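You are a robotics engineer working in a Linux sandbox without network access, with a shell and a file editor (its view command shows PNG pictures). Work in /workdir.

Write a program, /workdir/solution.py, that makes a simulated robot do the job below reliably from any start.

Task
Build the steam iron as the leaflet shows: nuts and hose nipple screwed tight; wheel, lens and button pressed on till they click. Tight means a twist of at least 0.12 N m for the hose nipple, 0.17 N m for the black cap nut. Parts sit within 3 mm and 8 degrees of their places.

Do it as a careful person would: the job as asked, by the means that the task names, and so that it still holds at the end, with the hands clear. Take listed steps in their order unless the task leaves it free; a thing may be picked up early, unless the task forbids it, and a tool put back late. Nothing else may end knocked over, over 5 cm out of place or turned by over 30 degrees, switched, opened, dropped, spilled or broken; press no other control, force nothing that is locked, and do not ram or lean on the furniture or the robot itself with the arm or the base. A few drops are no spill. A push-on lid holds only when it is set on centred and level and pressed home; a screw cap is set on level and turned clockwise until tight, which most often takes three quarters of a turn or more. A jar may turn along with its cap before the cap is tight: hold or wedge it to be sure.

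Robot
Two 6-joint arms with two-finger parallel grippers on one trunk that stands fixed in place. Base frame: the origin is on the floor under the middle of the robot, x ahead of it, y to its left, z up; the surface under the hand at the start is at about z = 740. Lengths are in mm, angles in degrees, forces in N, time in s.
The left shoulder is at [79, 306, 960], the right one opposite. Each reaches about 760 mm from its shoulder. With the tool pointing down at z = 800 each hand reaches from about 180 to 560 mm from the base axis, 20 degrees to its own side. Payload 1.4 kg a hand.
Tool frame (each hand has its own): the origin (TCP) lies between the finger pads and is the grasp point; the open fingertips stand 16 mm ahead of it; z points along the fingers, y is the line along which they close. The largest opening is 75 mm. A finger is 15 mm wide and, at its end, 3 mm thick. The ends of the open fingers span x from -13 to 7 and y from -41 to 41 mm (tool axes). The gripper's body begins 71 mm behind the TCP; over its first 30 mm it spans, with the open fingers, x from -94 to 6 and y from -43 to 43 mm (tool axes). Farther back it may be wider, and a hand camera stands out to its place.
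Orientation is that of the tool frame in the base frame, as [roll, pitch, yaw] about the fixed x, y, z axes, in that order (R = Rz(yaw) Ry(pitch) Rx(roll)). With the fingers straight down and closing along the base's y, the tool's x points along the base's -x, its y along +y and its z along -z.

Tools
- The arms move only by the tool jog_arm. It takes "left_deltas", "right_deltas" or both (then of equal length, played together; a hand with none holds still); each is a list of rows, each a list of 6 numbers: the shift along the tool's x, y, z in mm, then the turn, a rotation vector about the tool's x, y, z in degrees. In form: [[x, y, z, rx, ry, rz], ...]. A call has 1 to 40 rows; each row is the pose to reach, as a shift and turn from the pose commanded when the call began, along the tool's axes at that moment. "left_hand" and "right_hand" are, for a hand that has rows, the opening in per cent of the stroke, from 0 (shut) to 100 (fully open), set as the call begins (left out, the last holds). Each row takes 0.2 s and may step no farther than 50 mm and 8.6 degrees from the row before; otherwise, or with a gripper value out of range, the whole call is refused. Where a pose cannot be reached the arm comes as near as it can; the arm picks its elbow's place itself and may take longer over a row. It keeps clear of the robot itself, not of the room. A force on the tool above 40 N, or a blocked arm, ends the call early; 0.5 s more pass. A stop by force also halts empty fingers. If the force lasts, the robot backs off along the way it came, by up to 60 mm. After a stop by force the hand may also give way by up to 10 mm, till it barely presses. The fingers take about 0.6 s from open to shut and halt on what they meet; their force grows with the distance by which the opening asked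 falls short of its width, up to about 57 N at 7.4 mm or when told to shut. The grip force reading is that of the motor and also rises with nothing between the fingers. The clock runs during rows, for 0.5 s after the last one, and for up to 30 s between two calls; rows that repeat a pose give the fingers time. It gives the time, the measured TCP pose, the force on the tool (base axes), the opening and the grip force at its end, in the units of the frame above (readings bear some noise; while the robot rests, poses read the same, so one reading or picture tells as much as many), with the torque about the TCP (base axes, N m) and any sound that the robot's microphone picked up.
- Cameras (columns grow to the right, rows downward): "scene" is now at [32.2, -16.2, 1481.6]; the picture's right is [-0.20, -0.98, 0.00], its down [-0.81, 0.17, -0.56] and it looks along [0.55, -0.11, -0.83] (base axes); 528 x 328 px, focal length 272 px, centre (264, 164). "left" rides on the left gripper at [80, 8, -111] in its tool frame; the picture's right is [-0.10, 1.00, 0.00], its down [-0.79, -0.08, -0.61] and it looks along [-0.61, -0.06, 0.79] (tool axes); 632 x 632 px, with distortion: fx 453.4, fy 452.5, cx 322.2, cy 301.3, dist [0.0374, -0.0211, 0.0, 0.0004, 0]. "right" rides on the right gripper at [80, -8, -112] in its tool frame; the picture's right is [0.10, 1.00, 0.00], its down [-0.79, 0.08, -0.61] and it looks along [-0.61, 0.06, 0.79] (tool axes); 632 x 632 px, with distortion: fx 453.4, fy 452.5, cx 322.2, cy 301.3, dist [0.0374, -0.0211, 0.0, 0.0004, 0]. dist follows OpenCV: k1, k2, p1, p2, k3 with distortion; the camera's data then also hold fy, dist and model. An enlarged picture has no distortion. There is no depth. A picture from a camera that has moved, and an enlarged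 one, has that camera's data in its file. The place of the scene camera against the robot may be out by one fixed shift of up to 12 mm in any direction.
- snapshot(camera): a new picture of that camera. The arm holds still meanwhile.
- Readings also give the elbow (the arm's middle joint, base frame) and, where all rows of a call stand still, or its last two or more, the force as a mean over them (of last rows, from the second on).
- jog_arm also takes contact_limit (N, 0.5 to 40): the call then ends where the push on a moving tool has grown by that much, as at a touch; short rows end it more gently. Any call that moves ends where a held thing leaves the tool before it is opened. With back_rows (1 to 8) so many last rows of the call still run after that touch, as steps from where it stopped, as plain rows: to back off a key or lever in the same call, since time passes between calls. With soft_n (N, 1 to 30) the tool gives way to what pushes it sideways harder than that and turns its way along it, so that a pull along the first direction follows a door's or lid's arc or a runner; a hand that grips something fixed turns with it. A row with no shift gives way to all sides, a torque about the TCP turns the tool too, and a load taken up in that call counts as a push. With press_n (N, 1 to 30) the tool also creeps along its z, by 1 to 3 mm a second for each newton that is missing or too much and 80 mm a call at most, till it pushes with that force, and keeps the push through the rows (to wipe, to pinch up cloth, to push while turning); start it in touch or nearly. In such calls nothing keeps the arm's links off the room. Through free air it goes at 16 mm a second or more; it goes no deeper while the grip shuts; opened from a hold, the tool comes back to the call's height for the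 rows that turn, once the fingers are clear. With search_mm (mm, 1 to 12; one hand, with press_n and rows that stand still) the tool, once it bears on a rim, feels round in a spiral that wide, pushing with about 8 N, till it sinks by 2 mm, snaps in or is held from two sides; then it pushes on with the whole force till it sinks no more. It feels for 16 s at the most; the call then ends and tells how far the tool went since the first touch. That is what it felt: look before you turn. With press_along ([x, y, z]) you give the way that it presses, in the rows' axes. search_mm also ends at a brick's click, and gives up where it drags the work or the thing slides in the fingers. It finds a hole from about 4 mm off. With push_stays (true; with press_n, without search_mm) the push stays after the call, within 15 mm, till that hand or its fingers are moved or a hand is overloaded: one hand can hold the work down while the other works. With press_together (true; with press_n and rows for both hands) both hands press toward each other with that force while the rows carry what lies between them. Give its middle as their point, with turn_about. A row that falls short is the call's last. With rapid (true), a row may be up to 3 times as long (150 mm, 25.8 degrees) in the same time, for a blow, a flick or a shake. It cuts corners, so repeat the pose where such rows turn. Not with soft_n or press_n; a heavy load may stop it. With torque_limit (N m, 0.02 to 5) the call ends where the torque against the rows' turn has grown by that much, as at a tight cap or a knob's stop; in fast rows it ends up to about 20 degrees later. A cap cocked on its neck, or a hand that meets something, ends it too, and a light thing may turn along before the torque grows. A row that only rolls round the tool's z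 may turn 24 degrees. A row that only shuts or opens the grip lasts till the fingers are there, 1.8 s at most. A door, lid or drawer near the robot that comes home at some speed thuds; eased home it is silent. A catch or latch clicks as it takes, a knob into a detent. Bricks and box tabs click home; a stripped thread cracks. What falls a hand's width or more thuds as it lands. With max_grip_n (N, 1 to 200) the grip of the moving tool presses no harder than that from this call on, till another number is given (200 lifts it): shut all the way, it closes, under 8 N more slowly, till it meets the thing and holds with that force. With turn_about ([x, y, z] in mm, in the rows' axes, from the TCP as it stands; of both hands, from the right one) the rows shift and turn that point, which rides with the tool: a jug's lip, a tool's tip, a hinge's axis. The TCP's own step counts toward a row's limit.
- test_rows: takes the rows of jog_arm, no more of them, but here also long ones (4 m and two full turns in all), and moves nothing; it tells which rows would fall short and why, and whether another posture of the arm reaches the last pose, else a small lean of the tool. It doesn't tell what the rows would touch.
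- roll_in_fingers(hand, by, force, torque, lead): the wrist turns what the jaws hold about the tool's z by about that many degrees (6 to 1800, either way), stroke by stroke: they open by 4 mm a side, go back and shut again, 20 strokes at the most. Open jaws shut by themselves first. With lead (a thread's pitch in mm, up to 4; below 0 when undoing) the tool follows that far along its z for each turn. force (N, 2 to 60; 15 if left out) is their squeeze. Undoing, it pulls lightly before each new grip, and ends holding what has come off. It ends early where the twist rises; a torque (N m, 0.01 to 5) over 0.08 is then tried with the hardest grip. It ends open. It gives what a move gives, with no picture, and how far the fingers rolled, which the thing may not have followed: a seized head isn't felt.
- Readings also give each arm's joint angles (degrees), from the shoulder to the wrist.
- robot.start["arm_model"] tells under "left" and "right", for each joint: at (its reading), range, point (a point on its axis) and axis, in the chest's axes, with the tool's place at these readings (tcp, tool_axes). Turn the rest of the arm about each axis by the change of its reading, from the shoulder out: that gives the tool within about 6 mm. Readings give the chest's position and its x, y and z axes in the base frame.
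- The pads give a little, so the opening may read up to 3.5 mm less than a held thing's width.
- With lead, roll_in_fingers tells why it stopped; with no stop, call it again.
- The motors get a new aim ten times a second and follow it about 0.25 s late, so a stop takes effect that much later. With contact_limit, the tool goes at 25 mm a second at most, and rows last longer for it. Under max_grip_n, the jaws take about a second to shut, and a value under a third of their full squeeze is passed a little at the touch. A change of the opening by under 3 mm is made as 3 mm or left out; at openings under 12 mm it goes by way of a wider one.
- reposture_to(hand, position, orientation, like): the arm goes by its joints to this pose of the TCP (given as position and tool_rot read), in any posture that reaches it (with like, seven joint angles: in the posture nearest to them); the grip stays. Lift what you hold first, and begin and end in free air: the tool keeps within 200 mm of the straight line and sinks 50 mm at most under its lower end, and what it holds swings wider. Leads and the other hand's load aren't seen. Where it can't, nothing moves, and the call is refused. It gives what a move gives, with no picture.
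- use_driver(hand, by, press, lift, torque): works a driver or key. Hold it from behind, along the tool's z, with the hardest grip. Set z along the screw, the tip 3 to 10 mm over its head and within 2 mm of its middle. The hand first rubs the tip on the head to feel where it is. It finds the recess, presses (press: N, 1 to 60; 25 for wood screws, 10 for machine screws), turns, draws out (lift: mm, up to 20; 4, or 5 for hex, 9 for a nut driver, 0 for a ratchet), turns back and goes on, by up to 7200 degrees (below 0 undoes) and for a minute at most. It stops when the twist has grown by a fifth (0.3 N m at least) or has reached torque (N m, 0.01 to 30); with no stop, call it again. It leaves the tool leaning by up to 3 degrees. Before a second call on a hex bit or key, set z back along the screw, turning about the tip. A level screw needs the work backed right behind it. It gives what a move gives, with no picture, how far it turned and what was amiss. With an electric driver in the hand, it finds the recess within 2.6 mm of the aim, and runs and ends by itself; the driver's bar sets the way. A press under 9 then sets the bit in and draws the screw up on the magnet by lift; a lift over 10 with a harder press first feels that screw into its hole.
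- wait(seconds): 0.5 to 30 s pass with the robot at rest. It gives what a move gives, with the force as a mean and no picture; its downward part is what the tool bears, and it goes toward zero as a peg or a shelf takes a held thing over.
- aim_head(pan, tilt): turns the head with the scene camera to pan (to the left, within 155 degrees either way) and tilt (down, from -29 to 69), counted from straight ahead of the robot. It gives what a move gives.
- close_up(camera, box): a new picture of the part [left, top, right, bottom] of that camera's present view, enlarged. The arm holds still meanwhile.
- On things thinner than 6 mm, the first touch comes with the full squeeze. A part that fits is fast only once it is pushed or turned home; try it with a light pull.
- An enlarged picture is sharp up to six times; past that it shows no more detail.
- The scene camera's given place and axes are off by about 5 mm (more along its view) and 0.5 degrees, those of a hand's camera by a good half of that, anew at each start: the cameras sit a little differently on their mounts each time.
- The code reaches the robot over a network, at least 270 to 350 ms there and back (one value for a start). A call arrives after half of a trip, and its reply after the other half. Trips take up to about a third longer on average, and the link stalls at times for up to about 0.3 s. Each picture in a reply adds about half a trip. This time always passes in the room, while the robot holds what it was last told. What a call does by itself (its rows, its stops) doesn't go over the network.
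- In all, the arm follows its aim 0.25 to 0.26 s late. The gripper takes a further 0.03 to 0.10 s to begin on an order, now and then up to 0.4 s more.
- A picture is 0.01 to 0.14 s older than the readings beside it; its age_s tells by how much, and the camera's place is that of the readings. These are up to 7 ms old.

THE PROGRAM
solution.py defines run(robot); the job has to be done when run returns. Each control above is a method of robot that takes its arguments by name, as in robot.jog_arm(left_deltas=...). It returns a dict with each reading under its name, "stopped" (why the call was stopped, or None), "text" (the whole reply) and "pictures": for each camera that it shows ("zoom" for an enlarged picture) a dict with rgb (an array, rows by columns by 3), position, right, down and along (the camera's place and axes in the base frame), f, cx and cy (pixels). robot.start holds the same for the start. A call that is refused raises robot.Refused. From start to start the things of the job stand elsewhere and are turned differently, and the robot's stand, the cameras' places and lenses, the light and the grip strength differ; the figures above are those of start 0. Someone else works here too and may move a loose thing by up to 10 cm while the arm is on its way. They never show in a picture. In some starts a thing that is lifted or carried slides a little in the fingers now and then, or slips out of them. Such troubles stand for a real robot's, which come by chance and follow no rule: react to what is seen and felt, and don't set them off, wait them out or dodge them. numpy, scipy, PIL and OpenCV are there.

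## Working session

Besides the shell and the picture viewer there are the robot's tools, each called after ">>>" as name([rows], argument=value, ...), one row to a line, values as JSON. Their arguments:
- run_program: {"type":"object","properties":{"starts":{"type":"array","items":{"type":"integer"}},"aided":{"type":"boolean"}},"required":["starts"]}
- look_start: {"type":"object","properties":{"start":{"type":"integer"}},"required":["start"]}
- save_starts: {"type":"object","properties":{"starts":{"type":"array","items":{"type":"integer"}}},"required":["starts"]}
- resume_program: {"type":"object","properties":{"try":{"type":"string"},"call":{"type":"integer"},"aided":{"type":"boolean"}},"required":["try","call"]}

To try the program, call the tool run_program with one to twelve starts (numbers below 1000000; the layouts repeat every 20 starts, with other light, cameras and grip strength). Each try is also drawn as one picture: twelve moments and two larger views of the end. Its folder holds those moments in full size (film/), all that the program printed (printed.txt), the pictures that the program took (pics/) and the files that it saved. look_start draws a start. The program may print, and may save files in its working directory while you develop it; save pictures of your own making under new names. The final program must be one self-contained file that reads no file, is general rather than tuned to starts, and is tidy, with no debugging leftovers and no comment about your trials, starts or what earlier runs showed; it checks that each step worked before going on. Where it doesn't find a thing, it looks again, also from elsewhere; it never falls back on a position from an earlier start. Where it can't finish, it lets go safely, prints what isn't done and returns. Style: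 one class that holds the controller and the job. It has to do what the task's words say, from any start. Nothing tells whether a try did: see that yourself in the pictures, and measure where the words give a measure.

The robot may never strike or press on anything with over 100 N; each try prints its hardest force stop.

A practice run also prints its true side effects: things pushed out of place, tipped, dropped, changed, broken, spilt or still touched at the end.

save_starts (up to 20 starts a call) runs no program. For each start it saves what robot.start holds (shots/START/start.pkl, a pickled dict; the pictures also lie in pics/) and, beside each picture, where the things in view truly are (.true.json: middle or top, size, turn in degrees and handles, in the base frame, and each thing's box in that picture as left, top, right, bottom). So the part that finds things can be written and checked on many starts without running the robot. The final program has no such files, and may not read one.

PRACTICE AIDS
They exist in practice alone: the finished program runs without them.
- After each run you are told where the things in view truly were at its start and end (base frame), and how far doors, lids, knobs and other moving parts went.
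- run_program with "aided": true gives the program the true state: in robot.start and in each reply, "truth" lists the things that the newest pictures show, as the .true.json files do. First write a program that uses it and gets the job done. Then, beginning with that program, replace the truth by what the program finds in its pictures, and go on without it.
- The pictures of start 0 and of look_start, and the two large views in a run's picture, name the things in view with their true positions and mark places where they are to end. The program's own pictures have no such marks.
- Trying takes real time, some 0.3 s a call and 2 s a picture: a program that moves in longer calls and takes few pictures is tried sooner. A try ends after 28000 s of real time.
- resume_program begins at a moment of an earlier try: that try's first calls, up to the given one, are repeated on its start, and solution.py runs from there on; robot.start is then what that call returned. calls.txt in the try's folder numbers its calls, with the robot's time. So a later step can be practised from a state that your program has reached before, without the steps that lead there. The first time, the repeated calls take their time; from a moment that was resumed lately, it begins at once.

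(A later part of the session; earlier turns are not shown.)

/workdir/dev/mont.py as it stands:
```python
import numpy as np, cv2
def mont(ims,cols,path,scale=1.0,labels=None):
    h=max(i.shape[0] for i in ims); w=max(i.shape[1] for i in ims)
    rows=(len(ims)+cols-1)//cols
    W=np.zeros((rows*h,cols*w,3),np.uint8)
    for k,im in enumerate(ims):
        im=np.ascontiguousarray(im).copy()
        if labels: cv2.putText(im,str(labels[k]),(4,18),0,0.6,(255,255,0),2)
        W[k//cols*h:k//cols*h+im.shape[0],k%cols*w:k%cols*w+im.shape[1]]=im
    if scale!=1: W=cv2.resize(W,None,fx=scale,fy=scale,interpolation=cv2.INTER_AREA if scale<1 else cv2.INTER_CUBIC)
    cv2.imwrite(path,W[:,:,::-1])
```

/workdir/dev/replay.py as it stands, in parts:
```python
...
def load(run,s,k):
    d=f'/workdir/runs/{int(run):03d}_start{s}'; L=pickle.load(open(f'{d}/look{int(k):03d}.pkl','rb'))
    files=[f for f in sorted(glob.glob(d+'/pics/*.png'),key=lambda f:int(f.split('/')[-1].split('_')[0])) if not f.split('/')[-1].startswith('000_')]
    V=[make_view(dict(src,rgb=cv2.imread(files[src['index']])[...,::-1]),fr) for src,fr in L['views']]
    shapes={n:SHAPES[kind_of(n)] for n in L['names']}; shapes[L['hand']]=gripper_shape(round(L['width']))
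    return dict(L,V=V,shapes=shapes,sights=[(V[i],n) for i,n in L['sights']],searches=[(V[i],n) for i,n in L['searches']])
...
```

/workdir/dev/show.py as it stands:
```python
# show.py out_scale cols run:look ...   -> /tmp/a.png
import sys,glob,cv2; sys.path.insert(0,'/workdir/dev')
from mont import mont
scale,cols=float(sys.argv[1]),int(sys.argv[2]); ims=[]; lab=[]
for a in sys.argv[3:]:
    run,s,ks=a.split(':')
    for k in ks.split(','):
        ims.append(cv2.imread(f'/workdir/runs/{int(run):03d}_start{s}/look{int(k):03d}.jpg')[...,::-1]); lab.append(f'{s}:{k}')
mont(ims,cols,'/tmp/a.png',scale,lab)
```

```bash
cd /workdir && c() { echo "=== $1 @$2"; sed -n "$(( $2 - $3 )),$2p" runs/016_start$1/log.txt | cut -c1-330; }; c 12 154 5; c 12 325 6; c 13 34 10; c 13 256 6; c 13 274 5; c 16 81 12; c 18 161 5; c 19 45 5; c 30 234 6
```

```text
=== 12 @154
 262.8 c143    truth [371.0, 16.0, 811.0] -150.00 element [12.5 -0.3] z[12.0, 37.0] t0 y-150.0 | plate [11.7  0.2] z[23.0, 31.0] t0 y-150.0 | fuse [-14.8   0.4] z[23.0, 44.0] t0 y-155.0
 262.8 c143 way thermostat 3 1.71 left 10 23
 272.7 c144    drive left 29 left deg [-0.15, 0.27, 0.13, -0.06, 0.33, 0.13] mm [-1.52 -3.97 -2.44] F [0.3, -0.4, 3.4] w 18.60
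 272.7 c145   look 26 0.1s [0.07] left hand moved [ 0.49 -0.27  0.8  -0.09 -0.03 -0.  ] ther0:0.07/138
 272.7 c145   look 27 0.0s [0.07] left hand moved [ 0.09  0.02  0.72 -0.14 -0.26  0.  ] ther0:0.07/138
 272.7 c145 SETBACK 3 the thermostat is not seen where it was
=== 12 @325
 572.1 c305    drive left 5 left deg [0.0, 0.01, -0.0, 0.0, 0.16, 0.03] mm [-0.16 -0.44 -0.1 ] F [1.0, 0.9, -1.6] w 42.20
 579.2 c307    drive left 21 left deg [0.14, 0.03, -0.07, -0.12, -0.35, 0.06] mm [3.39 1.89 0.16] F [-6.0, 7.8, -2.4] w 30.70
 579.2 c308   look 57 0.3s [0.8  0.43] left hand moved [-1.85 -0.61 -0.79  0.66 -0.45  0.03] sole0:0.74/60 whee0:0.43/157 ther0:0.60/10 cove0:0.82/224
 579.2 c308      load moved [-0.82 -0.52  0.77 -4.89  9.13  0.12]
 579.2 c308   look 58 0.3s [0.8  0.44] left hand moved [-0.1  -0.03 -0.79  0.78 -0.51 -0.  ] sole0:0.73/60 whee0:0.44/153 ther0:0.58/10 cove0:0.83/226
 579.2 c308      load moved [-0.88 -0.54  0.79 -4.81  9.39  0.17]
 579.2 c308 SETBACK 7 the soleplate or the wheel is not seen where it was
=== 13 @34
  41.1 c18   look 1 5.9s [0.79] right hand moved [ -4.72 -17.4   -2.93  -2.17  -0.14   1.48] sole0:0.79/360 plat0:0.79/90 elem0:0.71/158 ther0:0.76/9 whee0:0.78/59 nut 0:0.73/26 nut 0:0.72/36 fuse0:0.64/39
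  45.0 c19    drive right 7 left deg [-0.04, -0.22, 1.24, 0.21, 0.11, 0.2] mm [-2.26 -5.38 -3.73] F [-9.2, -8.7, -2.7] w 16.60
  45.0 c20   look 2 2.4s [0.8] right hand moved [ 1.08 -0.27  0.67  0.16 -0.18  0.13] sole0:0.80/439 plat0:0.74/72 elem0:0.71/165 whee0:0.77/42 nut 0:0.74/33 nut 0:0.75/38 spac0:0.76/10 fuse0:0.68/42
  47.8 c21    drive right 4 left deg [-0.01, 0.27, 0.65, -0.45, 0.11, 0.1] mm [ 0.43 -0.57 -4.94] F [-6.3, -5.0, 0.1] w 16.60
  50.6 c22    drive right 9 left deg [-0.37, 2.87, 1.11, -7.42, 1.17, -0.72] mm [ 22.     7.54 -29.29] F [5.5, 6.3, 11.0] w 16.00
  52.2 c23    drive right 3 left deg [-0.39, 2.92, 0.08, -6.24, 1.39, -1.2] mm [ 21.5    6.77 -24.97] F [-14.1, -10.1, 8.3] w 16.00
  53.9 c24    drive right 3 left deg [-0.89, 2.59, 0.75, -6.46, 0.54, -1.29] mm [ 21.66   6.32 -25.12] F [-12.3, -5.5, 9.5] w 16.00
  55.5 c25    drive right 3 left deg [-0.75, 2.84, 0.25, -6.23, 1.03, -0.61] mm [ 21.33   6.85 -25.15] F [-10.2, -3.7, 10.4] w 15.90
  57.1 c26    drive right 3 left deg [-0.74, 2.9, 0.09, -6.07, 1.02, -0.7] mm [ 21.25   6.77 -24.96] F [-9.0, -1.3, 11.6] w 15.90
  58.7 c27    drive right 3 left deg [-0.57, 2.34, -0.69, -3.84, 0.96, -0.1] mm [ 14.46   4.87 -16.47] F [-4.8, -0.7, 11.1] w 16.10
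  58.7 c27 SETBACK 0 the fingers did not get down to the soleplate
=== 13 @256
 454.1 c229    drive left 4 left deg [0.12, -0.16, 0.32, -0.48, 0.06, -0.18] mm [ 0.59 -0.76  1.28] F [1.2, -1.1, 2.7] w 18.50
 462.1 c231    drive left 29 left deg [-0.18, 0.22, 0.05, -0.98, 0.02, 0.34] mm [ 1.53 -1.91  0.67] F [5.8, -5.5, 0.1] w 4.50
 462.1 c232   look 37 0.3s [0.  0.7] left hand moved [-2.24 -2.28  0.24  1.3  -0.29 -0.16] cove0:0.71/234 hand0:0.80/93 ther0:0.70/138 post0:0.81/28 nipp0:0.50/61
 462.1 c232      load moved [-1.21  0.16 -0.33 -1.62 -1.58 -0.06]
 462.1 c232   look 38 0.4s [0.   0.72] left hand moved [-2.24 -2.28  0.24  1.3  -0.29 -0.16] cove0:0.71/234 hand0:0.80/93 ther0:0.72/138 post0:0.81/28 nipp0:0.50/61
 462.1 c232      load moved [-1.26  0.14 -0.25 -1.94 -1.78 -0.07]
 462.1 c232 SETBACK 3 the soleplate or the thermostat is not seen where it was
=== 13 @274
 484.0 c244    drive left 27 left deg [-0.06, 0.04, 0.27, -0.83, 0.04, 0.25] mm [ 1.16 -0.24 -0.07] F [5.1, -4.3, 1.9] w 4.50
 484.0 c245   look 39 0.3s [0.   0.68] left hand moved [-0.11 -0.12 -1.96  1.11 -0.33 -0.28] ther0:0.68/135 cove0:0.71/236 hand0:0.80/89 post0:0.81/27 nipp0:0.56/61
 484.0 c245      load moved [-1.08  0.33 -0.4  -1.36 -1.47 -0.03]
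 484.0 c245   look 40 0.2s [0.   0.69] left hand moved [-0.11 -0.12 -1.96  1.11 -0.33 -0.28] ther0:0.69/137 cove0:0.71/236 hand0:0.80/89 post0:0.81/27 nipp0:0.56/61
 484.0 c245      load moved [-1.08  0.28 -0.34 -1.64 -1.72 -0.03]
 484.0 c245 SETBACK 3 the soleplate or the thermostat is not seen where it was
=== 16 @81
 143.7 c64    drive left 8 left deg [-0.04, 0.36, 0.15, -0.82, -0.02, 0.36] mm [ 1.9   0.26 -2.8 ] F [2.9, 0.0, 4.9] w 15.40
 145.0 c65    drive left 1 left deg [0.0, 0.09, -0.16, 0.02, 0.03, 0.08] mm [ 0.34  0.07 -0.25] F [-6.0, 3.2, -1.5] w 15.40
 148.2 c67    drive left 4 left deg [0.0, -0.58, 0.04, 0.09, 0.03, -0.0] mm [ 0.66 -1.04  4.51] F [-0.8, 0.1, -4.3] w 27.40
 148.2 c68   look 8 0.6s [0.71] left hand moved [-0.58  0.99 -1.66  0.09 -0.01  0.1 ] sole0:0.83/185 cove0:0.72/26 elem0:0.71/436 post0:0.69/28 post0:0.78/55
 148.2 c68 way element 0 3.58 right 0 0
 156.9 c69    drive left 32 left deg [0.12, 0.54, -0.27, -0.19, 0.13, -0.01] mm [ 1.55  2.24 -1.9 ] F [3.1, 7.4, 2.7] w 27.40
 164.5 c70    drive right 32 left deg [-0.09, 0.98, 0.02, -0.03, -0.16, -0.34] mm [-1.29 -2.51 -8.4 ] F [8.6, 4.7, 1.5] w 26.90
 164.5 c71   look 9 0.9s [0.76] right hand moved [-0.56  5.95  0.86 -1.29 -2.83 -2.51] sole0:0.79/184 cove0:0.64/34 elem0:0.76/381 post0:0.76/47 post0:0.79/55 wash0:0.19/31 wash0:0.41/24
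 168.6 c72    drive right 8 left deg [-0.17, 0.86, -0.5, 0.26, -0.31, -0.04] mm [-1.54 -0.05 -4.61] F [-0.2, 1.5, 3.1] w 26.90
 168.6 c73   look 10 0.5s [0.8] right hand moved [-0.08 -1.05 -0.57  0.03 -0.21  0.09] sole0:0.80/178 elem0:0.80/397 post0:0.87/16 post0:0.86/19
 171.3 c74    drive right 3 left deg [-0.04, 0.7, -0.73, 0.31, -0.12, 0.11] mm [ 0.82 -0.21 -2.74] F [-14.1, -6.1, 0.3] w 26.90
 173.2 c75    drive right 4 left deg [-0.04, 0.5, -0.53, 0.17, -0.12, 0.11] mm [ 0.22  0.24 -1.5 ] F [-0.9, -1.0, 2.8] w 26.90
 174.4 c76 SETBACK 0 the seat of the element is out of reach
=== 18 @161
 285.7 c153    truth [355.0, 12.0, 811.0] -148.00 element [13.   0.1] z[12.0, 37.0] t0 y-148.0 | plate [11.7 -0.2] z[23.0, 31.0] t0 y-148.0 | thermostat [11.7 -0.2] z[23.0, 68.0] t0 y60.0 | fuse [-14.4  -0.4] z[24.0, 45.0] t1 y-156.0
 285.7 c153 way spacer 4 0.48 left 1 2
 296.4 c154    drive left 35 left deg [-0.31, -0.4, 0.24, -0.2, 0.4, 0.13] mm [ 3.32 -2.36  2.13] F [0.9, 0.7, 3.9] w 26.40
 296.4 c155   look 28 0.2s [0.24] left hand moved [ 3.05  1.8   0.26 -0.13  0.03  0.42] nut 0:0.32/55 spac0:0.24/44 spac0:0.74/51 butt0:0.66/80
 296.4 c155   look 29 0.2s [0.25] left hand moved [ 3.28  2.75  0.31 -0.12  0.02  0.17] nut 0:0.32/55 spac0:0.25/45 spac0:0.73/51 butt0:0.66/80
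 296.4 c155 SETBACK 4 the spacer is not seen where it was
=== 19 @45
  77.6 c36   look 3 0.5s [0.76] left hand moved [-0.49  1.98  0.61  0.04 -0.14 -0.05] sole0:0.76/396 cove0:0.68/57 hand0:0.85/74 post0:0.78/44 post0:0.81/43 nipp0:0.56/19
  77.6 c36 way element 0 5.32 left 16 0
  84.7 c37    drive left 24 left deg [0.15, 0.2, -0.14, 0.08, 0.32, 0.27] mm [-0.1  -1.54 -0.96] F [0.5, -0.9, 3.0] w 74.50
  84.7 c38   look 4 0.4s [0.41] left hand moved [7.99 1.97 7.04 0.76 0.14 0.04] plat0:0.54/107 elem0:0.41/313 ther0:0.60/64 whee0:0.37/35 fuse0:0.74/21
  84.7 c38   look 5 0.4s [0.4] left hand moved [ 1.82  0.9  -1.54 -1.09  0.37 -0.1 ] plat0:0.55/105 elem0:0.40/325 ther0:0.60/64 whee0:0.37/34
  84.7 c38 SETBACK 0 the element is not seen where it was
=== 30 @234
 447.9 c222    drive right 5 left deg [-0.1, 0.27, -0.79, 0.65, -0.07, -0.31] mm [ 0.75 -1.42  1.5 ] F [3.3, 0.4, 2.3] w 48.80
 455.6 c224    drive right 23 left deg [0.74, -1.2, -0.79, -2.19, -2.37, -0.08] mm [-4.93 16.25 15.94] F [6.8, 8.3, -0.5] w 37.60
 455.6 c225   look 40 0.4s [0.   0.79] right hand moved [ 6.08 -5.22 -3.82 -2.18  0.41  0.54] cove0:0.79/688 nut 0:0.87/11
 455.6 c225      load moved [ 0.02 -0.19 -0.11 -0.02 -0.02  0.18]
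 455.6 c225   look 41 0.5s [0.   0.79] right hand moved [ 6.09 -5.23 -3.82 -2.18  0.42  0.54] cove0:0.79/688 nut 0:0.87/11
 455.6 c225      load moved [ 0.03 -0.2  -0.12 -0.02 -0.02  0.18]
 455.6 c225 SETBACK 6 the soleplate or the cover is not seen where it was
```

```bash
cd /workdir && grep -h " text " runs/016_start*/log.txt | sed -E 's/^ *[0-9.]+ c[0-9]+ +text //; s/-?[0-9]+(\.[0-9]+)?/N/g' | sort | uniq -c | sort -rn | cut -c1-420 | head -50
```

```text
     22 jog_arm heard: snap
     16 jog_arm left hand out of reach, approached as far as the arm can: row N (row N: joint N at its end (N is at the shoulder); short by N mm and N degrees)
      6 jog_arm the left tool went since the first touch: [N, N, N]
      5 jog_arm the right tool went since the first touch: [N, N, N]
      3 jog_arm left hand out of reach, approached as far as the arm can: row N (row N: the arm can't take that pose from this posture; short by N mm and N degrees)
      2 jog_arm the right tool went since the first touch: [N, N, N] | stopped in row N (right hand): it sank and bears again, or is held from two sides; the commanded pose is now the measured one
      1 jog_arm the left tool went since the first touch: [N, N, N] | stopped in row N (left hand): it sank and bears again, or is held from two sides; the commanded pose is now the measured one
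      1 jog_arm the left tool went since the first touch: [N, N, N] | heard: snap | stopped in row N (left hand): it sank and bears again, or is held from two sides; the commanded pose is now the measured one
      1 jog_arm stopped in row N (right hand): the held thing left the tool; the commanded pose is now the measured one
      1 jog_arm stopped in row N (right hand): the force on the tool passed its limit at N N (the readings are from after the stop); the commanded pose is now the measured one
      1 jog_arm stopped in row N (right hand): the force on the tool changed by as much as was asked; the commanded pose now lies on the row's line, as far along as the tool got
      1 jog_arm stopped in row N (left hand): the force on the tool passed its limit at N N (the readings are from after the stop); the commanded pose is now the measured one
      1 jog_arm left hand out of reach, approached as far as the arm can: row N (row N: joint N, N at its end (N is at the shoulder); short by N mm and N degrees)
      1 jog_arm heard: thud | stopped in row N (left hand): the held thing left the tool; the commanded pose is now the measured one
```

```bash
cd /workdir && sed -n 26,46p runs/016_start3/log.txt | cut -c1-300; echo; sed -n 660,686p runs/016_start5/log.txt | cut -c1-300
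```

```text
  46.2 c20   look 2 0.4s [0.78] left hand moved [ 2.06  0.03  0.93 -0.18 -0.09  0.15] sole0:0.78/402 cove0:0.75/50 hand0:0.84/106 post0:0.86/14 post0:0.83/21 nipp0:0.53/59
  49.0 c21    drive left 4 left deg [-0.11, -0.06, 1.41, -1.26, -0.08, 0.1] mm [ 1.31 -0.43 -5.42] F [-5.2, 4.6, 0.2] w 16.80
  49.0 c22   look 3 0.3s [0.78] left hand moved [-1.01  0.79 -0.18  0.11  0.08 -0.06] sole0:0.78/406 cove0:0.79/49 hand0:0.82/107 post0:0.86/12 post0:0.85/17 nipp0:0.57/59
  51.9 c23    drive left 5 left deg [-0.1, -0.46, -0.17, 0.63, -0.06, 0.09] mm [-1.95  0.69  4.48] F [5.1, -4.6, -0.9] w 16.80
  53.8 c24    drive left 4 left deg [-0.09, -0.87, 3.1, -1.84, -0.06, 0.1] mm [-0.88  0.1  -5.74] F [-0.8, -0.5, 2.3] w 16.80
  54.8 c25    text jog_arm left hand out of reach, approached as far as the arm can: row 1 (row 1: joint 4 at its end (1 is at the shoulder); short by 7.0 mm and 1.0 degrees)
  54.8 c25    drive left 3 left deg [0.0, 0.87, -2.17, 5.97, 0.0, -0.56] mm [-14.93  11.66   5.77] F [-4.2, 2.7, -1.5] w 16.80
  56.8 c26    drive left 5 left deg [0.0, 1.86, -4.76, 7.0, 0.0, -0.53] mm [-12.78   9.31   8.48] F [-0.9, 1.5, -3.5] w 16.80
  58.9 c27    drive left 5 left deg [0.0, 1.12, -3.03, 6.8, 0.0, -0.38] mm [-15.49  11.96   7.41] F [8.4, -8.2, 0.2] w 16.80
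  60.9 c28    drive left 5 left deg [0.0, 1.23, -3.13, 6.44, 0.0, -0.44] mm [-13.7   10.93   6.62] F [9.1, -7.7, 0.0] w 16.80
  63.0 c29    drive left 5 left deg [0.0, 0.75, -2.73, 6.54, 0.0, -0.43] mm [-14.96  11.2    8.51] F [11.1, -9.4, 1.0] w 16.80
  66.3 c30    drive left 11 left deg [-0.04, -1.45, 5.0, 2.55, -0.06, -0.64] mm [-21.25  17.83  -4.53] F [-3.2, 1.3, -0.6] w 16.80
  67.9 c31    drive left 3 left deg [0.0, -5.07, 11.17, -0.98, 0.0, 0.07] mm [-19.47  16.91  -0.17] F [2.9, -2.1, 0.7] w 16.80
  69.0 c32    text jog_arm left hand out of reach, approached as far as the arm can: row 1 (row 1: the arm can't take that pose from this posture; short by 24.0 mm and 4.0 degrees)
  69.0 c32    drive left 5 left deg [0.0, 1.47, 0.22, 6.0, 0.0, 0.0] mm [-22.54  19.41  -8.18] F [-5.5, 3.5, 2.7] w 16.80
  70.7 c33    drive left 3 left deg [0.0, 1.58, -4.88, 8.02, 0.0, 0.0] mm [-13.93  13.09  11.56] F [-1.8, 2.0, -2.1] w 16.80
  72.3 c34    drive left 3 left deg [0.0, 2.89, -5.04, 9.11, 0.0, 0.0] mm [-18.76  16.97   2.49] F [7.8, -5.6, -1.8] w 16.80
  74.3 c35    drive left 5 left deg [0.0, 1.48, -1.46, 6.78, 0.0, 0.04] mm [-19.63  17.43  -1.32] F [-8.1, 7.9, -0.2] w 16.80
  75.6 c36 SETBACK 0 the soleplate was missed
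  77.0 c37    drive left 1 left deg [0.0, 1.08, -2.17, 7.29, -0.03, 0.05] mm [-17.94  17.36   1.87] F [10.6, -8.6, 0.7] w 0.00
  84.9 c39    drive left 28 left deg [-0.66, -7.29, -12.82, 14.29, -8.57, -1.29] mm [-14.61  21.33  85.17] F [2.7, 6.1, -1.1] w 8.10

1202.4 c652    drive right 4 left deg [-0.03, 0.27, -0.1, 0.06, 0.28, -0.17] mm [-0.4  -0.4  -2.25] F [0.6, 2.0, -3.5] w 17.00
1204.2 c653    drive right 4 left deg [-0.03, 0.18, 0.25, -0.5, -0.1, 0.12] mm [ 0.52 -0.02 -1.89] F [0.0, -0.4, 3.6] w 17.00
1204.2 c656   look 116 0.5s [0.79 0.7 ] right hand moved [ 0.31  0.18 -0.08  0.07  0.02  0.07] sole0:0.68/25 wash0:0.70/52 cove0:0.77/46 hand0:0.77/118 wash1:0.70/130 hand1:0.78/160 cove2:0.83/74 post2:0.69/10 hand2:0.80/68
1204.2 c656      load moved [-0.65 -0.65  0.28 -1.75 -1.57 -0.03]
1204.2 c656 hover washer 1.60
1208.3 c657    drive right 5 left deg [0.0, 0.31, -0.02, -0.18, 0.0, 0.12] mm [ 0.86 -0.45 -1.89] F [-2.0, -2.1, 1.4] w 17.00
1210.4 c658    drive right 5 left deg [0.0, 0.25, 0.06, 0.0, 0.19, -0.13] mm [ 0.3  -1.15 -2.3 ] F [-2.8, -2.7, 2.5] w 17.00
1212.4 c659    drive right 5 left deg [0.0, 0.25, -0.16, 0.09, 0.0, -0.3] mm [ 0.93 -1.   -1.  ] F [-2.4, -2.8, 0.2] w 17.00
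1212.4 c662   look 117 0.6s [0.83 0.72] right hand moved [-0.16 -0.19  0.08 -0.06  0.02 -0.05] sole0:0.65/25 wash0:0.72/50 cove0:0.83/29 hand0:0.81/108 wash1:0.71/126 hand1:0.83/136 cove2:0.81/71 post2:0.68/10 hand2:0.79/60
1212.4 c662      load moved [ 0.07  0.18 -0.09 -0.19  0.11 -0.  ]
1212.4 c662 hover washer 0.64
1217.7 c663    drive right 11 left deg [-0.01, 0.01, 0.79, 1.14, 0.07, -0.23] mm [-6.77 -5.67 -6.48] F [0.5, 0.9, 4.2] w 17.00
1217.7 c666   look 118 0.5s [0.84 0.71] right hand moved [0.36 0.1  0.14 0.09 0.02 0.01] sole0:0.75/25 wash0:0.71/39 cove0:0.81/27 hand0:0.85/101 wash1:0.65/95 hand1:0.84/129 cove2:0.81/76 whee2:0.16/9 post2:0.68/10 hand2:0.79/66
1217.7 c666      load moved [-0.05  0.02  0.03 -0.33  0.34  0.  ]
1217.7 c666 entered washer 4.76 [ 6.45  6.63  7.11  1.28 -0.89 -0.13]
1222.9 c667    drive right 4 left deg [0.07, 0.1, 0.15, 2.11, 0.18, -0.15] mm [-6.21 -7.04 -5.73] F [6.5, 6.0, -1.9] w 17.00
1222.9 c667 seated washer 9.86 False
1224.1 c668    drive right 1 left deg [0.0, 0.0, 0.0, 0.1, 0.07, 0.0] mm [ 0.34 -1.29 -0.26] F [2.1, 0.9, -0.3] w 17.00
1227.1 c670    drive right 4 left deg [0.0, 0.4, -0.48, 0.51, 0.0, -0.0] mm [ 0.8  -0.41 -1.62] F [0.5, -0.5, -3.9] w 25.00
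1227.1 c673   look 119 0.8s [0.71 0.28] right hand moved [-0.3  -0.39 -1.07 -0.12  0.02  0.01] sole0:0.56/25 cove0:0.65/12 hand0:0.76/107 wash0:0.26/38 sole1:0.67/59 hand1:0.79/270 wash1:0.25/99 sole2:0.60/25 cove2:0.82/103 whee2:0.48/30 post2:0.68/10 hand2:0.81/112 wash2:0.28/31
1227.1 c673   look 120 1.0s [0.69 0.32] right hand moved [ 0.14 -0.2  -1.13 -0.08  0.04 -0.06] sole0:0.46/13 cove0:0.65/12 hand0:0.76/108 wash0:0.32/61 sole1:0.59/29 hand1:0.80/271 wash1:0.25/155 sole2:0.66/20 cove2:0.83/102 whee2:0.49/30 post2:0.68/10 hand2:0.81/112 wash2:0.27/49
1233.0 c674    drive right 7 left deg [-0.16, 0.51, -0.37, 0.08, 0.32, -0.13] mm [ 1.62  0.07 -2.24] F [-10.0, -8.1, -3.2] w 25.00
1233.0 c677   look 121 0.4s [0.73 0.37] right hand moved [0. 0. 0. 0. 0. 0.] sole0:0.66/34 cove0:0.83/115 whee0:0.47/30 post0:0.68/10 hand0:0.78/155 wash0:0.37/25
1233.0 c677   look 122 0.4s [0.72 0.28] right hand moved [0. 0. 0. 0. 0. 0.] sole0:0.52/34 cove0:0.83/115 whee0:0.49/30 post0:0.68/10 hand0:0.78/155 wash0:0.28/25
1233.0 c678   look 123 0.0s [0.] right hand moved [0. 0. 0. 0. 0. 0.] 
1233.0 c678   look 124 0.0s [0.] right hand moved [0. 0. 0. 0. 0. 0.] 
1233.0 c678 SETBACK 13 the washer is not seen on its seat
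```

```bash
cd /workdir && ls shots/6 shots/6/pics; python3 - <<'P'
import json,glob,numpy as np
for s in (6,11):
    f=glob.glob(f'shots/{s}/pics/*scene*.true.json')+glob.glob(f'shots/{s}/*scene*.true.json')
    d=json.load(open(f[0])); d=d['things'] if isinstance(d,dict) else d
    print(s)
    for t in d:
        c=t.get('centre') or t.get('top') or t.get('middle'); print('  ',t['name'],c,t.get('size'),t.get('yaw'), [round(float(np.hypot(c[0]-60,c[1]-y))) for y in (300,-300)] if c else '')
P
python3 - <<'P'
import pickle,numpy as np,cv2
M=pickle.load(open('/workdir/dev/maps.pkl','rb')); print(type(M), list(M)[:30])
P
```

```text
shots/6:
pics
start.pkl

shots/6/pics:
000_left.json
000_left.png
000_left.true.json
000_right.json
000_right.png
000_right.true.json
000_scene.json
000_scene.png
000_scene.true.json
6
   soleplate [588.0, -114.0, 811.0] [210.0, 112.0, 142.0] -139.0 [671, 560]
   heating element [662.0, 270.0, 755.0] [149.0, 67.0, 25.0] -84.0 [603, 829]
   pressure plate [570.0, 271.0, 748.0] [115.0, 52.0, 8.0] -84.0 [511, 766]
   thermostat [791.0, 192.0, 763.0] [25.0, 25.0, 45.0] -16.0 [739, 881]
   steel cover [674.0, -435.0, 771.0] [202.0, 106.0, 55.0] -94.0 [958, 629]
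   cork handle [566.0, -403.0, 758.0] [153.0, 28.0, 28.0] -94.0 [866, 516]
   white spacer [497.0, 311.0, 752.0] [16.0, 15.0, 16.0] -84.0 [437, 751]
   handle post [490.0, -342.0, 766.0] [17.0, 16.0, 45.0] -94.0 [773, 432]
   washer [469.0, -466.0, 753.0] [19.0, 18.0, 3.0] -94.0 [868, 441]
   white spacer [442.0, 306.0, 752.0] [16.0, 15.0, 16.0] -84.0 [382, 716]
   handle post [486.0, -402.0, 766.0] [17.0, 16.0, 45.0] -94.0 [821, 438]
   washer [466.0, -518.0, 753.0] [19.0, 18.0, 3.0] -94.0 [913, 461]
   black cap nut [447.0, 231.0, 753.0] [23.0, 23.0, 18.0] 96.0 [393, 657]
   black cap nut [455.0, 156.0, 753.0] [23.0, 23.0, 18.0] 96.0 [420, 603]
   thermostat wheel [525.0, 143.0, 751.0] [32.0, 32.0, 14.0] 96.0 [491, 642]
   hose nipple [553.0, -523.0, 758.0] [21.0, 21.0, 29.0] 86.0 [959, 541]
11
   soleplate [498.0, 19.0, 811.0] [210.0, 112.0, 142.0] 154.0 [520, 542]
   heating element [610.0, 309.0, 755.0] [149.0, 67.0, 25.0] -88.0 [550, 821]
   pressure plate [518.0, 317.0, 748.0] [115.0, 52.0, 8.0] -88.0 [458, 768]
   thermostat [808.0, 230.0, 763.0] [25.0, 25.0, 45.0] 133.0 [751, 917]
   steel cover [582.0, -232.0, 771.0] [202.0, 106.0, 55.0] 89.0 [745, 526]
   cork handle [500.0, -222.0, 758.0] [153.0, 28.0, 28.0] -90.0 [683, 447]
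   white spacer [449.0, 363.0, 752.0] [16.0, 15.0, 16.0] -88.0 [394, 769]
   handle post [421.0, -166.0, 766.0] [17.0, 16.0, 45.0] -90.0 [589, 385]
   washer [407.0, -291.0, 753.0] [19.0, 18.0, 3.0] -90.0 [685, 347]
   handle post [420.0, -226.0, 766.0] [17.0, 16.0, 45.0] -90.0 [637, 368]
   washer [407.0, -343.0, 753.0] [19.0, 18.0, 3.0] -90.0 [731, 350]
   black cap nut [393.0, 286.0, 753.0] [23.0, 23.0, 18.0] 92.0 [333, 674]
   black cap nut [395.0, 211.0, 753.0] [23.0, 23.0, 18.0] 92.0 [347, 611]
   thermostat wheel [463.0, 193.0, 751.0] [32.0, 32.0, 14.0] 92.0 [417, 637]
   yellow lamp lens [452.0, 258.0, 750.0] [14.0, 14.0, 13.0] 92.0 [394, 682]
   hose nipple [495.0, -343.0, 758.0] [21.0, 21.0, 29.0] 90.0 [776, 437]
<class 'dict'> [0, 10, 13, 15, 17, 2, 4, 6, 8]
```

```bash
cd /workdir && python3 - <<'P'
import pickle,numpy as np,cv2
M=pickle.load(open('dev/maps.pkl','rb'))
print(type(M[6]), [type(x) for x in M[6]] if isinstance(M[6],(tuple,list)) else list(M[6]))
ims=[]
for s in (6,13):
    m=M[s]; p=m[0] if isinstance(m,(tuple,list)) else m
    ims.append((255*(np.clip(p['rgb'],0,255)/255)**0.7).astype('u1'))
cv2.imwrite('/tmp/a.png',np.vstack(ims)[...,::-1])
a=[cv2.resize(cv2.imread(f'shots/{s}/pics/000_scene.png'),None,fx=1.5,fy=1.5) for s in (6,11)]
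cv2.imwrite('/tmp/b.png',np.hstack(a))
P
```

```text
<class 'tuple'> [<class 'dict'>, <class 'numpy.ndarray'>]
```

View /tmp/a.png

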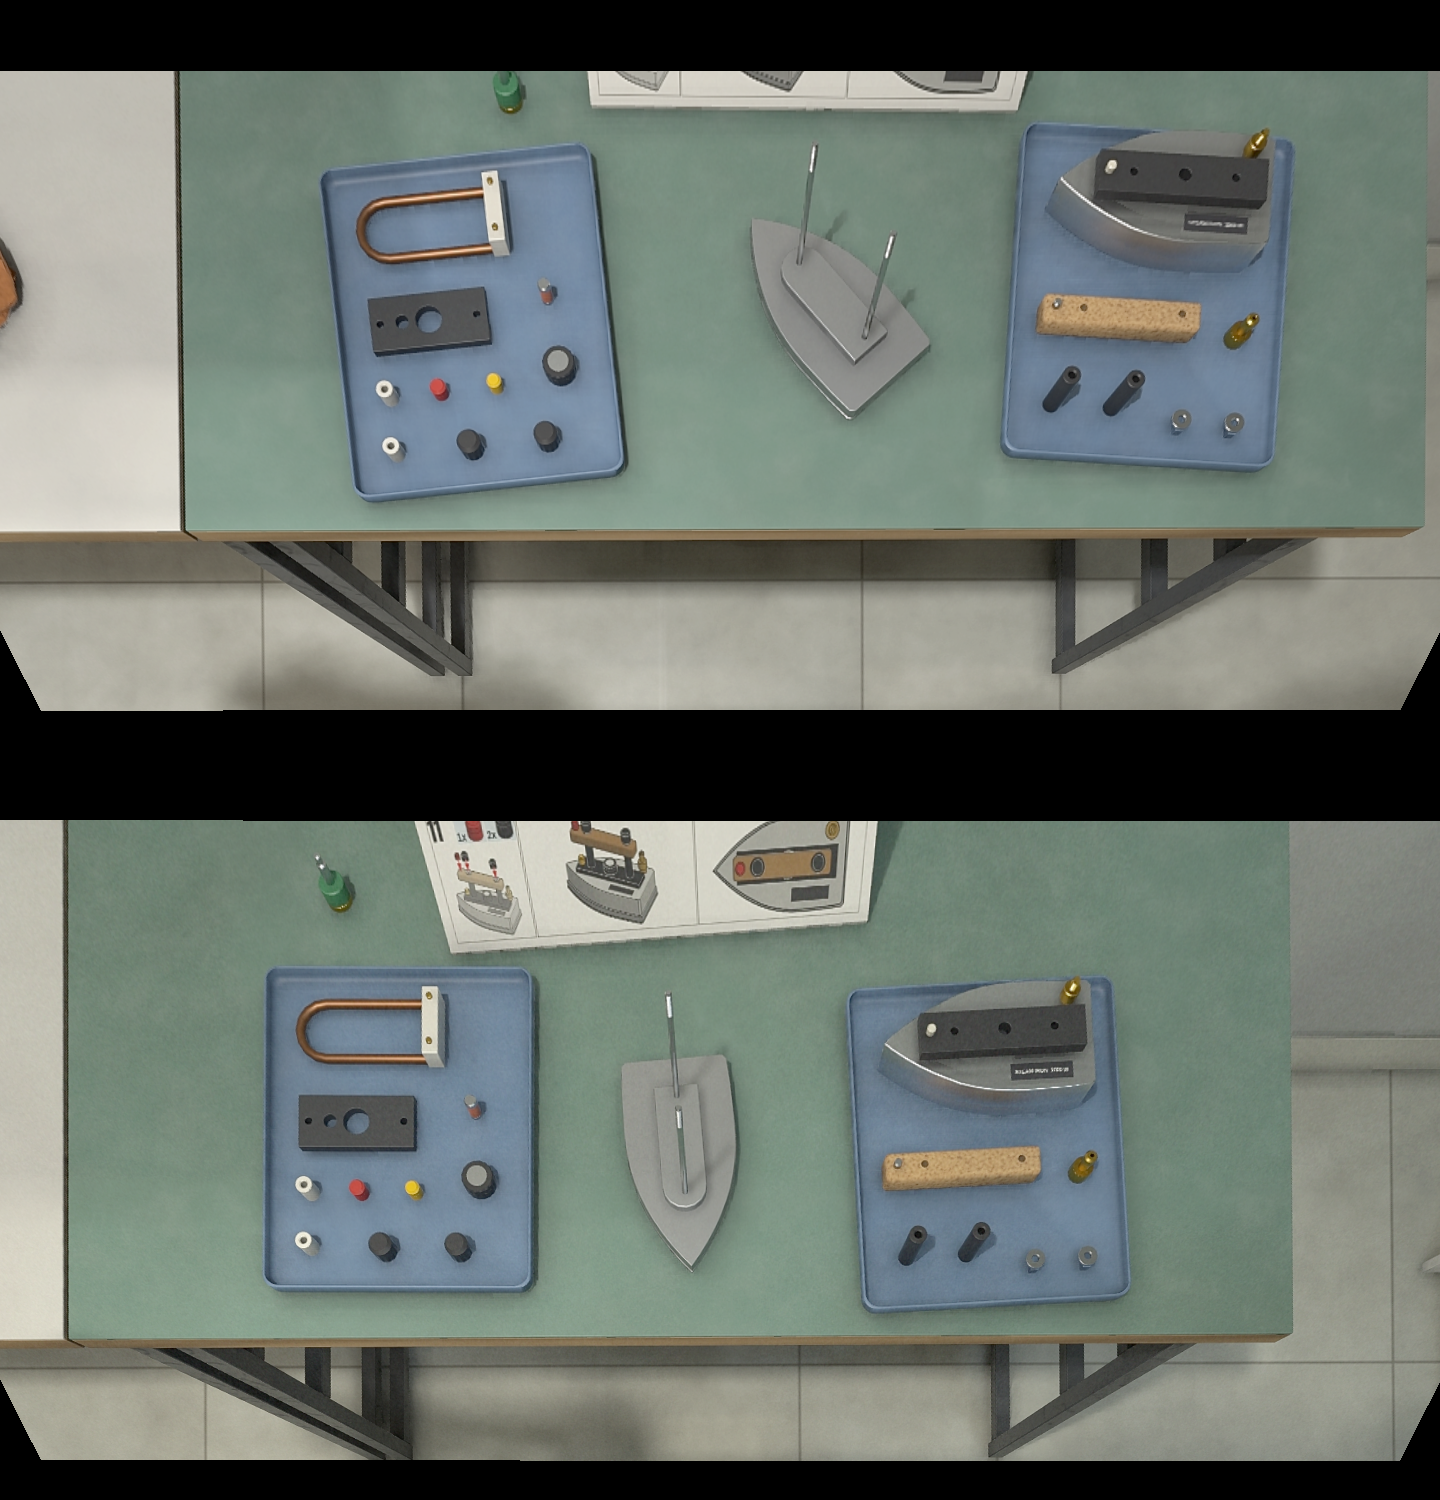

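View /tmp/b.png

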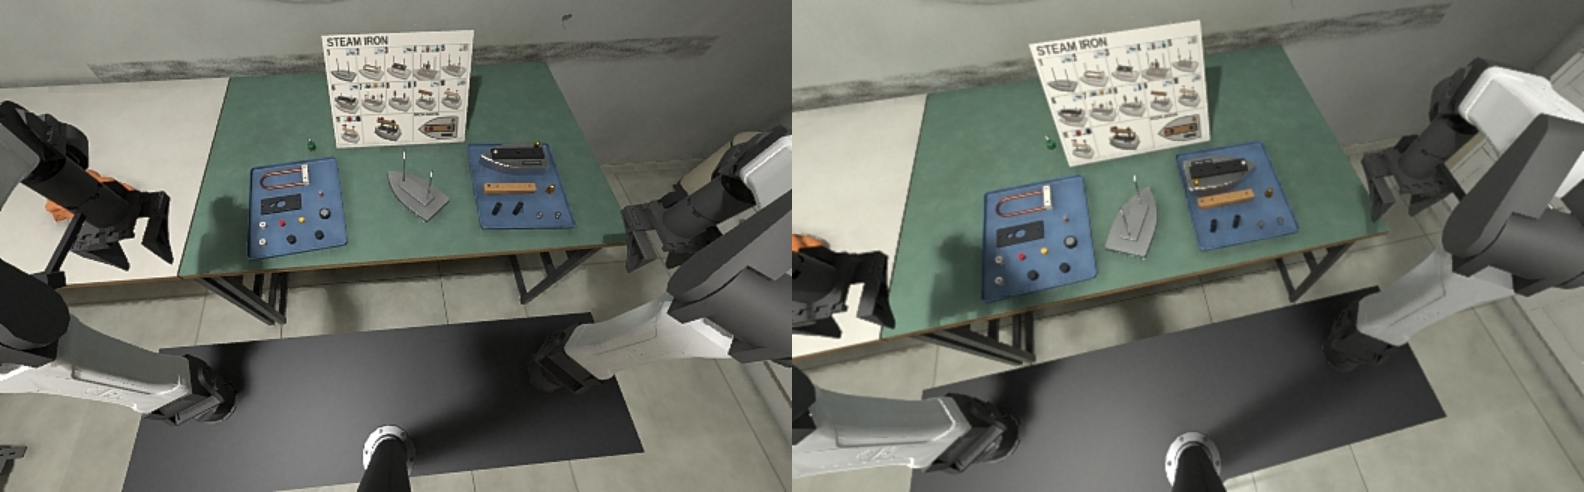

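```bash
cd /workdir && python3 dev/show.py 1 2 16:12:57,59 16:2:100,102; sed -n 326,334p runs/016_start12/log.txt | cut -c1-260; sed -n 592,599p runs/016_start2/log.txt | cut -c1-260; sed -n 606,620p runs/016_start13/log.txt | cut -c1-260
```

```text
 585.9 c309    drive left 22 left deg [0.13, 0.41, -0.12, 0.3, 0.01, 0.21] mm [-0.43 -0.99 -1.3 ] F [4.3, 7.2, 2.6] w 30.70
 587.3 c319 survey iron [(0.46, [349.0, 15.0], -150), (0.46, [349.0, 15.0], -150), (0.26, [352.0, 15.0], 30), (0.18, [300.0, -15.0], 30), (0.46, [349.0, 15.0], -150)]
 587.3 c319 survey handle [(0.76, [392.0, -232.0]), (0.71, [393.0, -214.0]), (0.24, [397.0, -166.0])]
 587.3 c319 survey post [(0.8, [312.0, -221.0]), (0.76, [317.0, -161.0]), (0.29, [291.0, 362.0]), (0.28, [290.0, 290.0])]
 587.3 c319 survey nut [(0.78, [300.0, 301.0]), (0.76, [300.0, 376.0])]
 587.3 c319 survey nipple [(0.51, [378.0, -344.0]), (0.13, [383.0, -349.0]), (0.12, [352.0, 340.0])]
 587.3 c319 survey lens [(0.73, [358.0, 346.0])]
 587.3 c319 survey button [(0.72, [358.0, 401.0]), (0.05, [346.0, 393.0])]
 587.3 c319 survey washer [(0.84, [294.0, -286.0]), (0.79, [290.0, -337.0]), (0.09, [281.0, -42.0]), (0.08, [265.0, -15.0])]
1098.6 c570    drive left 28 left deg [0.07, 0.43, 0.53, -0.03, 0.26, 0.1] mm [ 0.88 -2.9  -3.91] F [2.7, 7.7, 1.4] w 15.10
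1100.1 c584 survey iron [(0.44, [352.0, 97.0], -104), (0.44, [352.0, 98.0], -104), (0.25, [354.0, 97.0], 75), (0.2, [341.0, 60.0], 75), (0.15, [360.0, 124.0], 76)]
1100.1 c584 survey handle [(0.83, [444.0, -132.0]), (0.76, [445.0, -114.0]), (0.25, [447.0, -53.0])]
1100.1 c584 survey nut [(0.69, [348.0, 415.0]), (0.69, [354.0, 491.0])]
1100.1 c584 survey button [(0.71, [415.0, 512.0]), (0.32, [415.0, 512.0])]
1100.1 c584 survey washer [(0.82, [349.0, -189.0]), (0.8, [347.0, -241.0]), (0.13, [329.0, 155.0]), (0.11, [398.0, 205.0])]
1115.8 c585    drive left 23 left deg [-0.04, -0.84, 0.69, -0.42, -1.15, 0.36] mm [2.45 4.18 1.59] F [-5.6, 5.6, -2.4] w 15.10
1115.8 c586   look 102 0.5s [0.64 0.67] left hand moved [-0.24 -1.19  0.24  0.48 -0.34 -0.07] sole0:0.71/230 post0:0.67/52 cove0:0.65/409 whee0:0.52/116 lens0:0.61/21 nipp0:0.53/89 post0:0.65/47 hand0:0.72/109
1045.7 c573      load moved [ 0.19 -0.69  0.38 -0.47 -0.19  0.04]
1045.7 c573 hover cover 0.47
1050.6 c574    drive right 7 left deg [-0.15, 0.61, 1.37, -1.7, -0.2, -0.21] mm [-0.57  0.07 -9.97] F [4.3, 3.8, 10.1] w 37.60
1050.6 c577   look 96 0.9s [0.8] right hand moved [ 0.15 -0.06  0.59  0.12 -0.1  -0.04] cove0:0.77/665 whee0:0.56/23 cove1:0.80/640 whee1:0.72/37 sole2:0.82/59 elem2:0.59/69 plat2:0.76/108 cove2:0.72/493
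1050.6 c577      load moved [ 0.06 -0.14  0.11 -0.07 -0.08  0.01]
1050.6 c577 entered cover 0.97 [-0.23  0.32 10.93  0.12 -0.44 -0.39]
1054.3 c578    drive right 1 left deg [0.0, 0.13, 0.0, 0.0, 0.0, 0.0] mm [-0.6   0.19 -1.31] F [0.3, 0.3, -1.6] w 37.60
1064.4 c579    text jog_arm the right tool went since the first touch: [0.8, 1.0, -7.4] | stopped in row 10 (right hand): it sank and bears again, or is held from two sides; the commanded pose is now the measured one
1067.2 c581    drive right 4 left deg [0.04, 0.84, -0.52, 0.86, 0.14, -0.35] mm [-1.73 -0.43 -4.1 ] F [-8.3, -5.1, -2.6] w 37.70
1067.2 c584   look 97 1.0s [0.67] right hand moved [ 0.38 -0.82  0.4  -0.67 -0.53  0.81] cove0:0.26/691 whee0:0.73/28 cove1:0.32/646 whee1:0.77/45 sole2:0.82/60 elem2:0.61/82 plat2:0.76/99 cove2:0.67/490
1067.2 c584      load moved [ 0.14 -1.76 -0.49 -4.18 -0.11  0.62]
1067.2 c584 entered cover 4.77 [ 1.46  0.45  4.13 -3.94 -1.23  1.61]
1073.5 c585    text jog_arm stopped in row 10 (right hand): the force on the tool changed by as much as was asked; the commanded pose now lies on the row's line, as far along as the tool got
1074.5 c586    drive right 18 left deg [-0.6, 7.08, 8.42, -14.48, -1.28, 1.33] mm [ -0.69  -0.26 -82.45] F [1.3, 1.9, -1.8] w 37.70
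1074.5 c586 SETBACK 6 the right arm was stopped: stopped in row 10 (right hand): the force on the tool changed by as much as was asked; the commanded pose now lies on the row's line, as far along as the tool got
```

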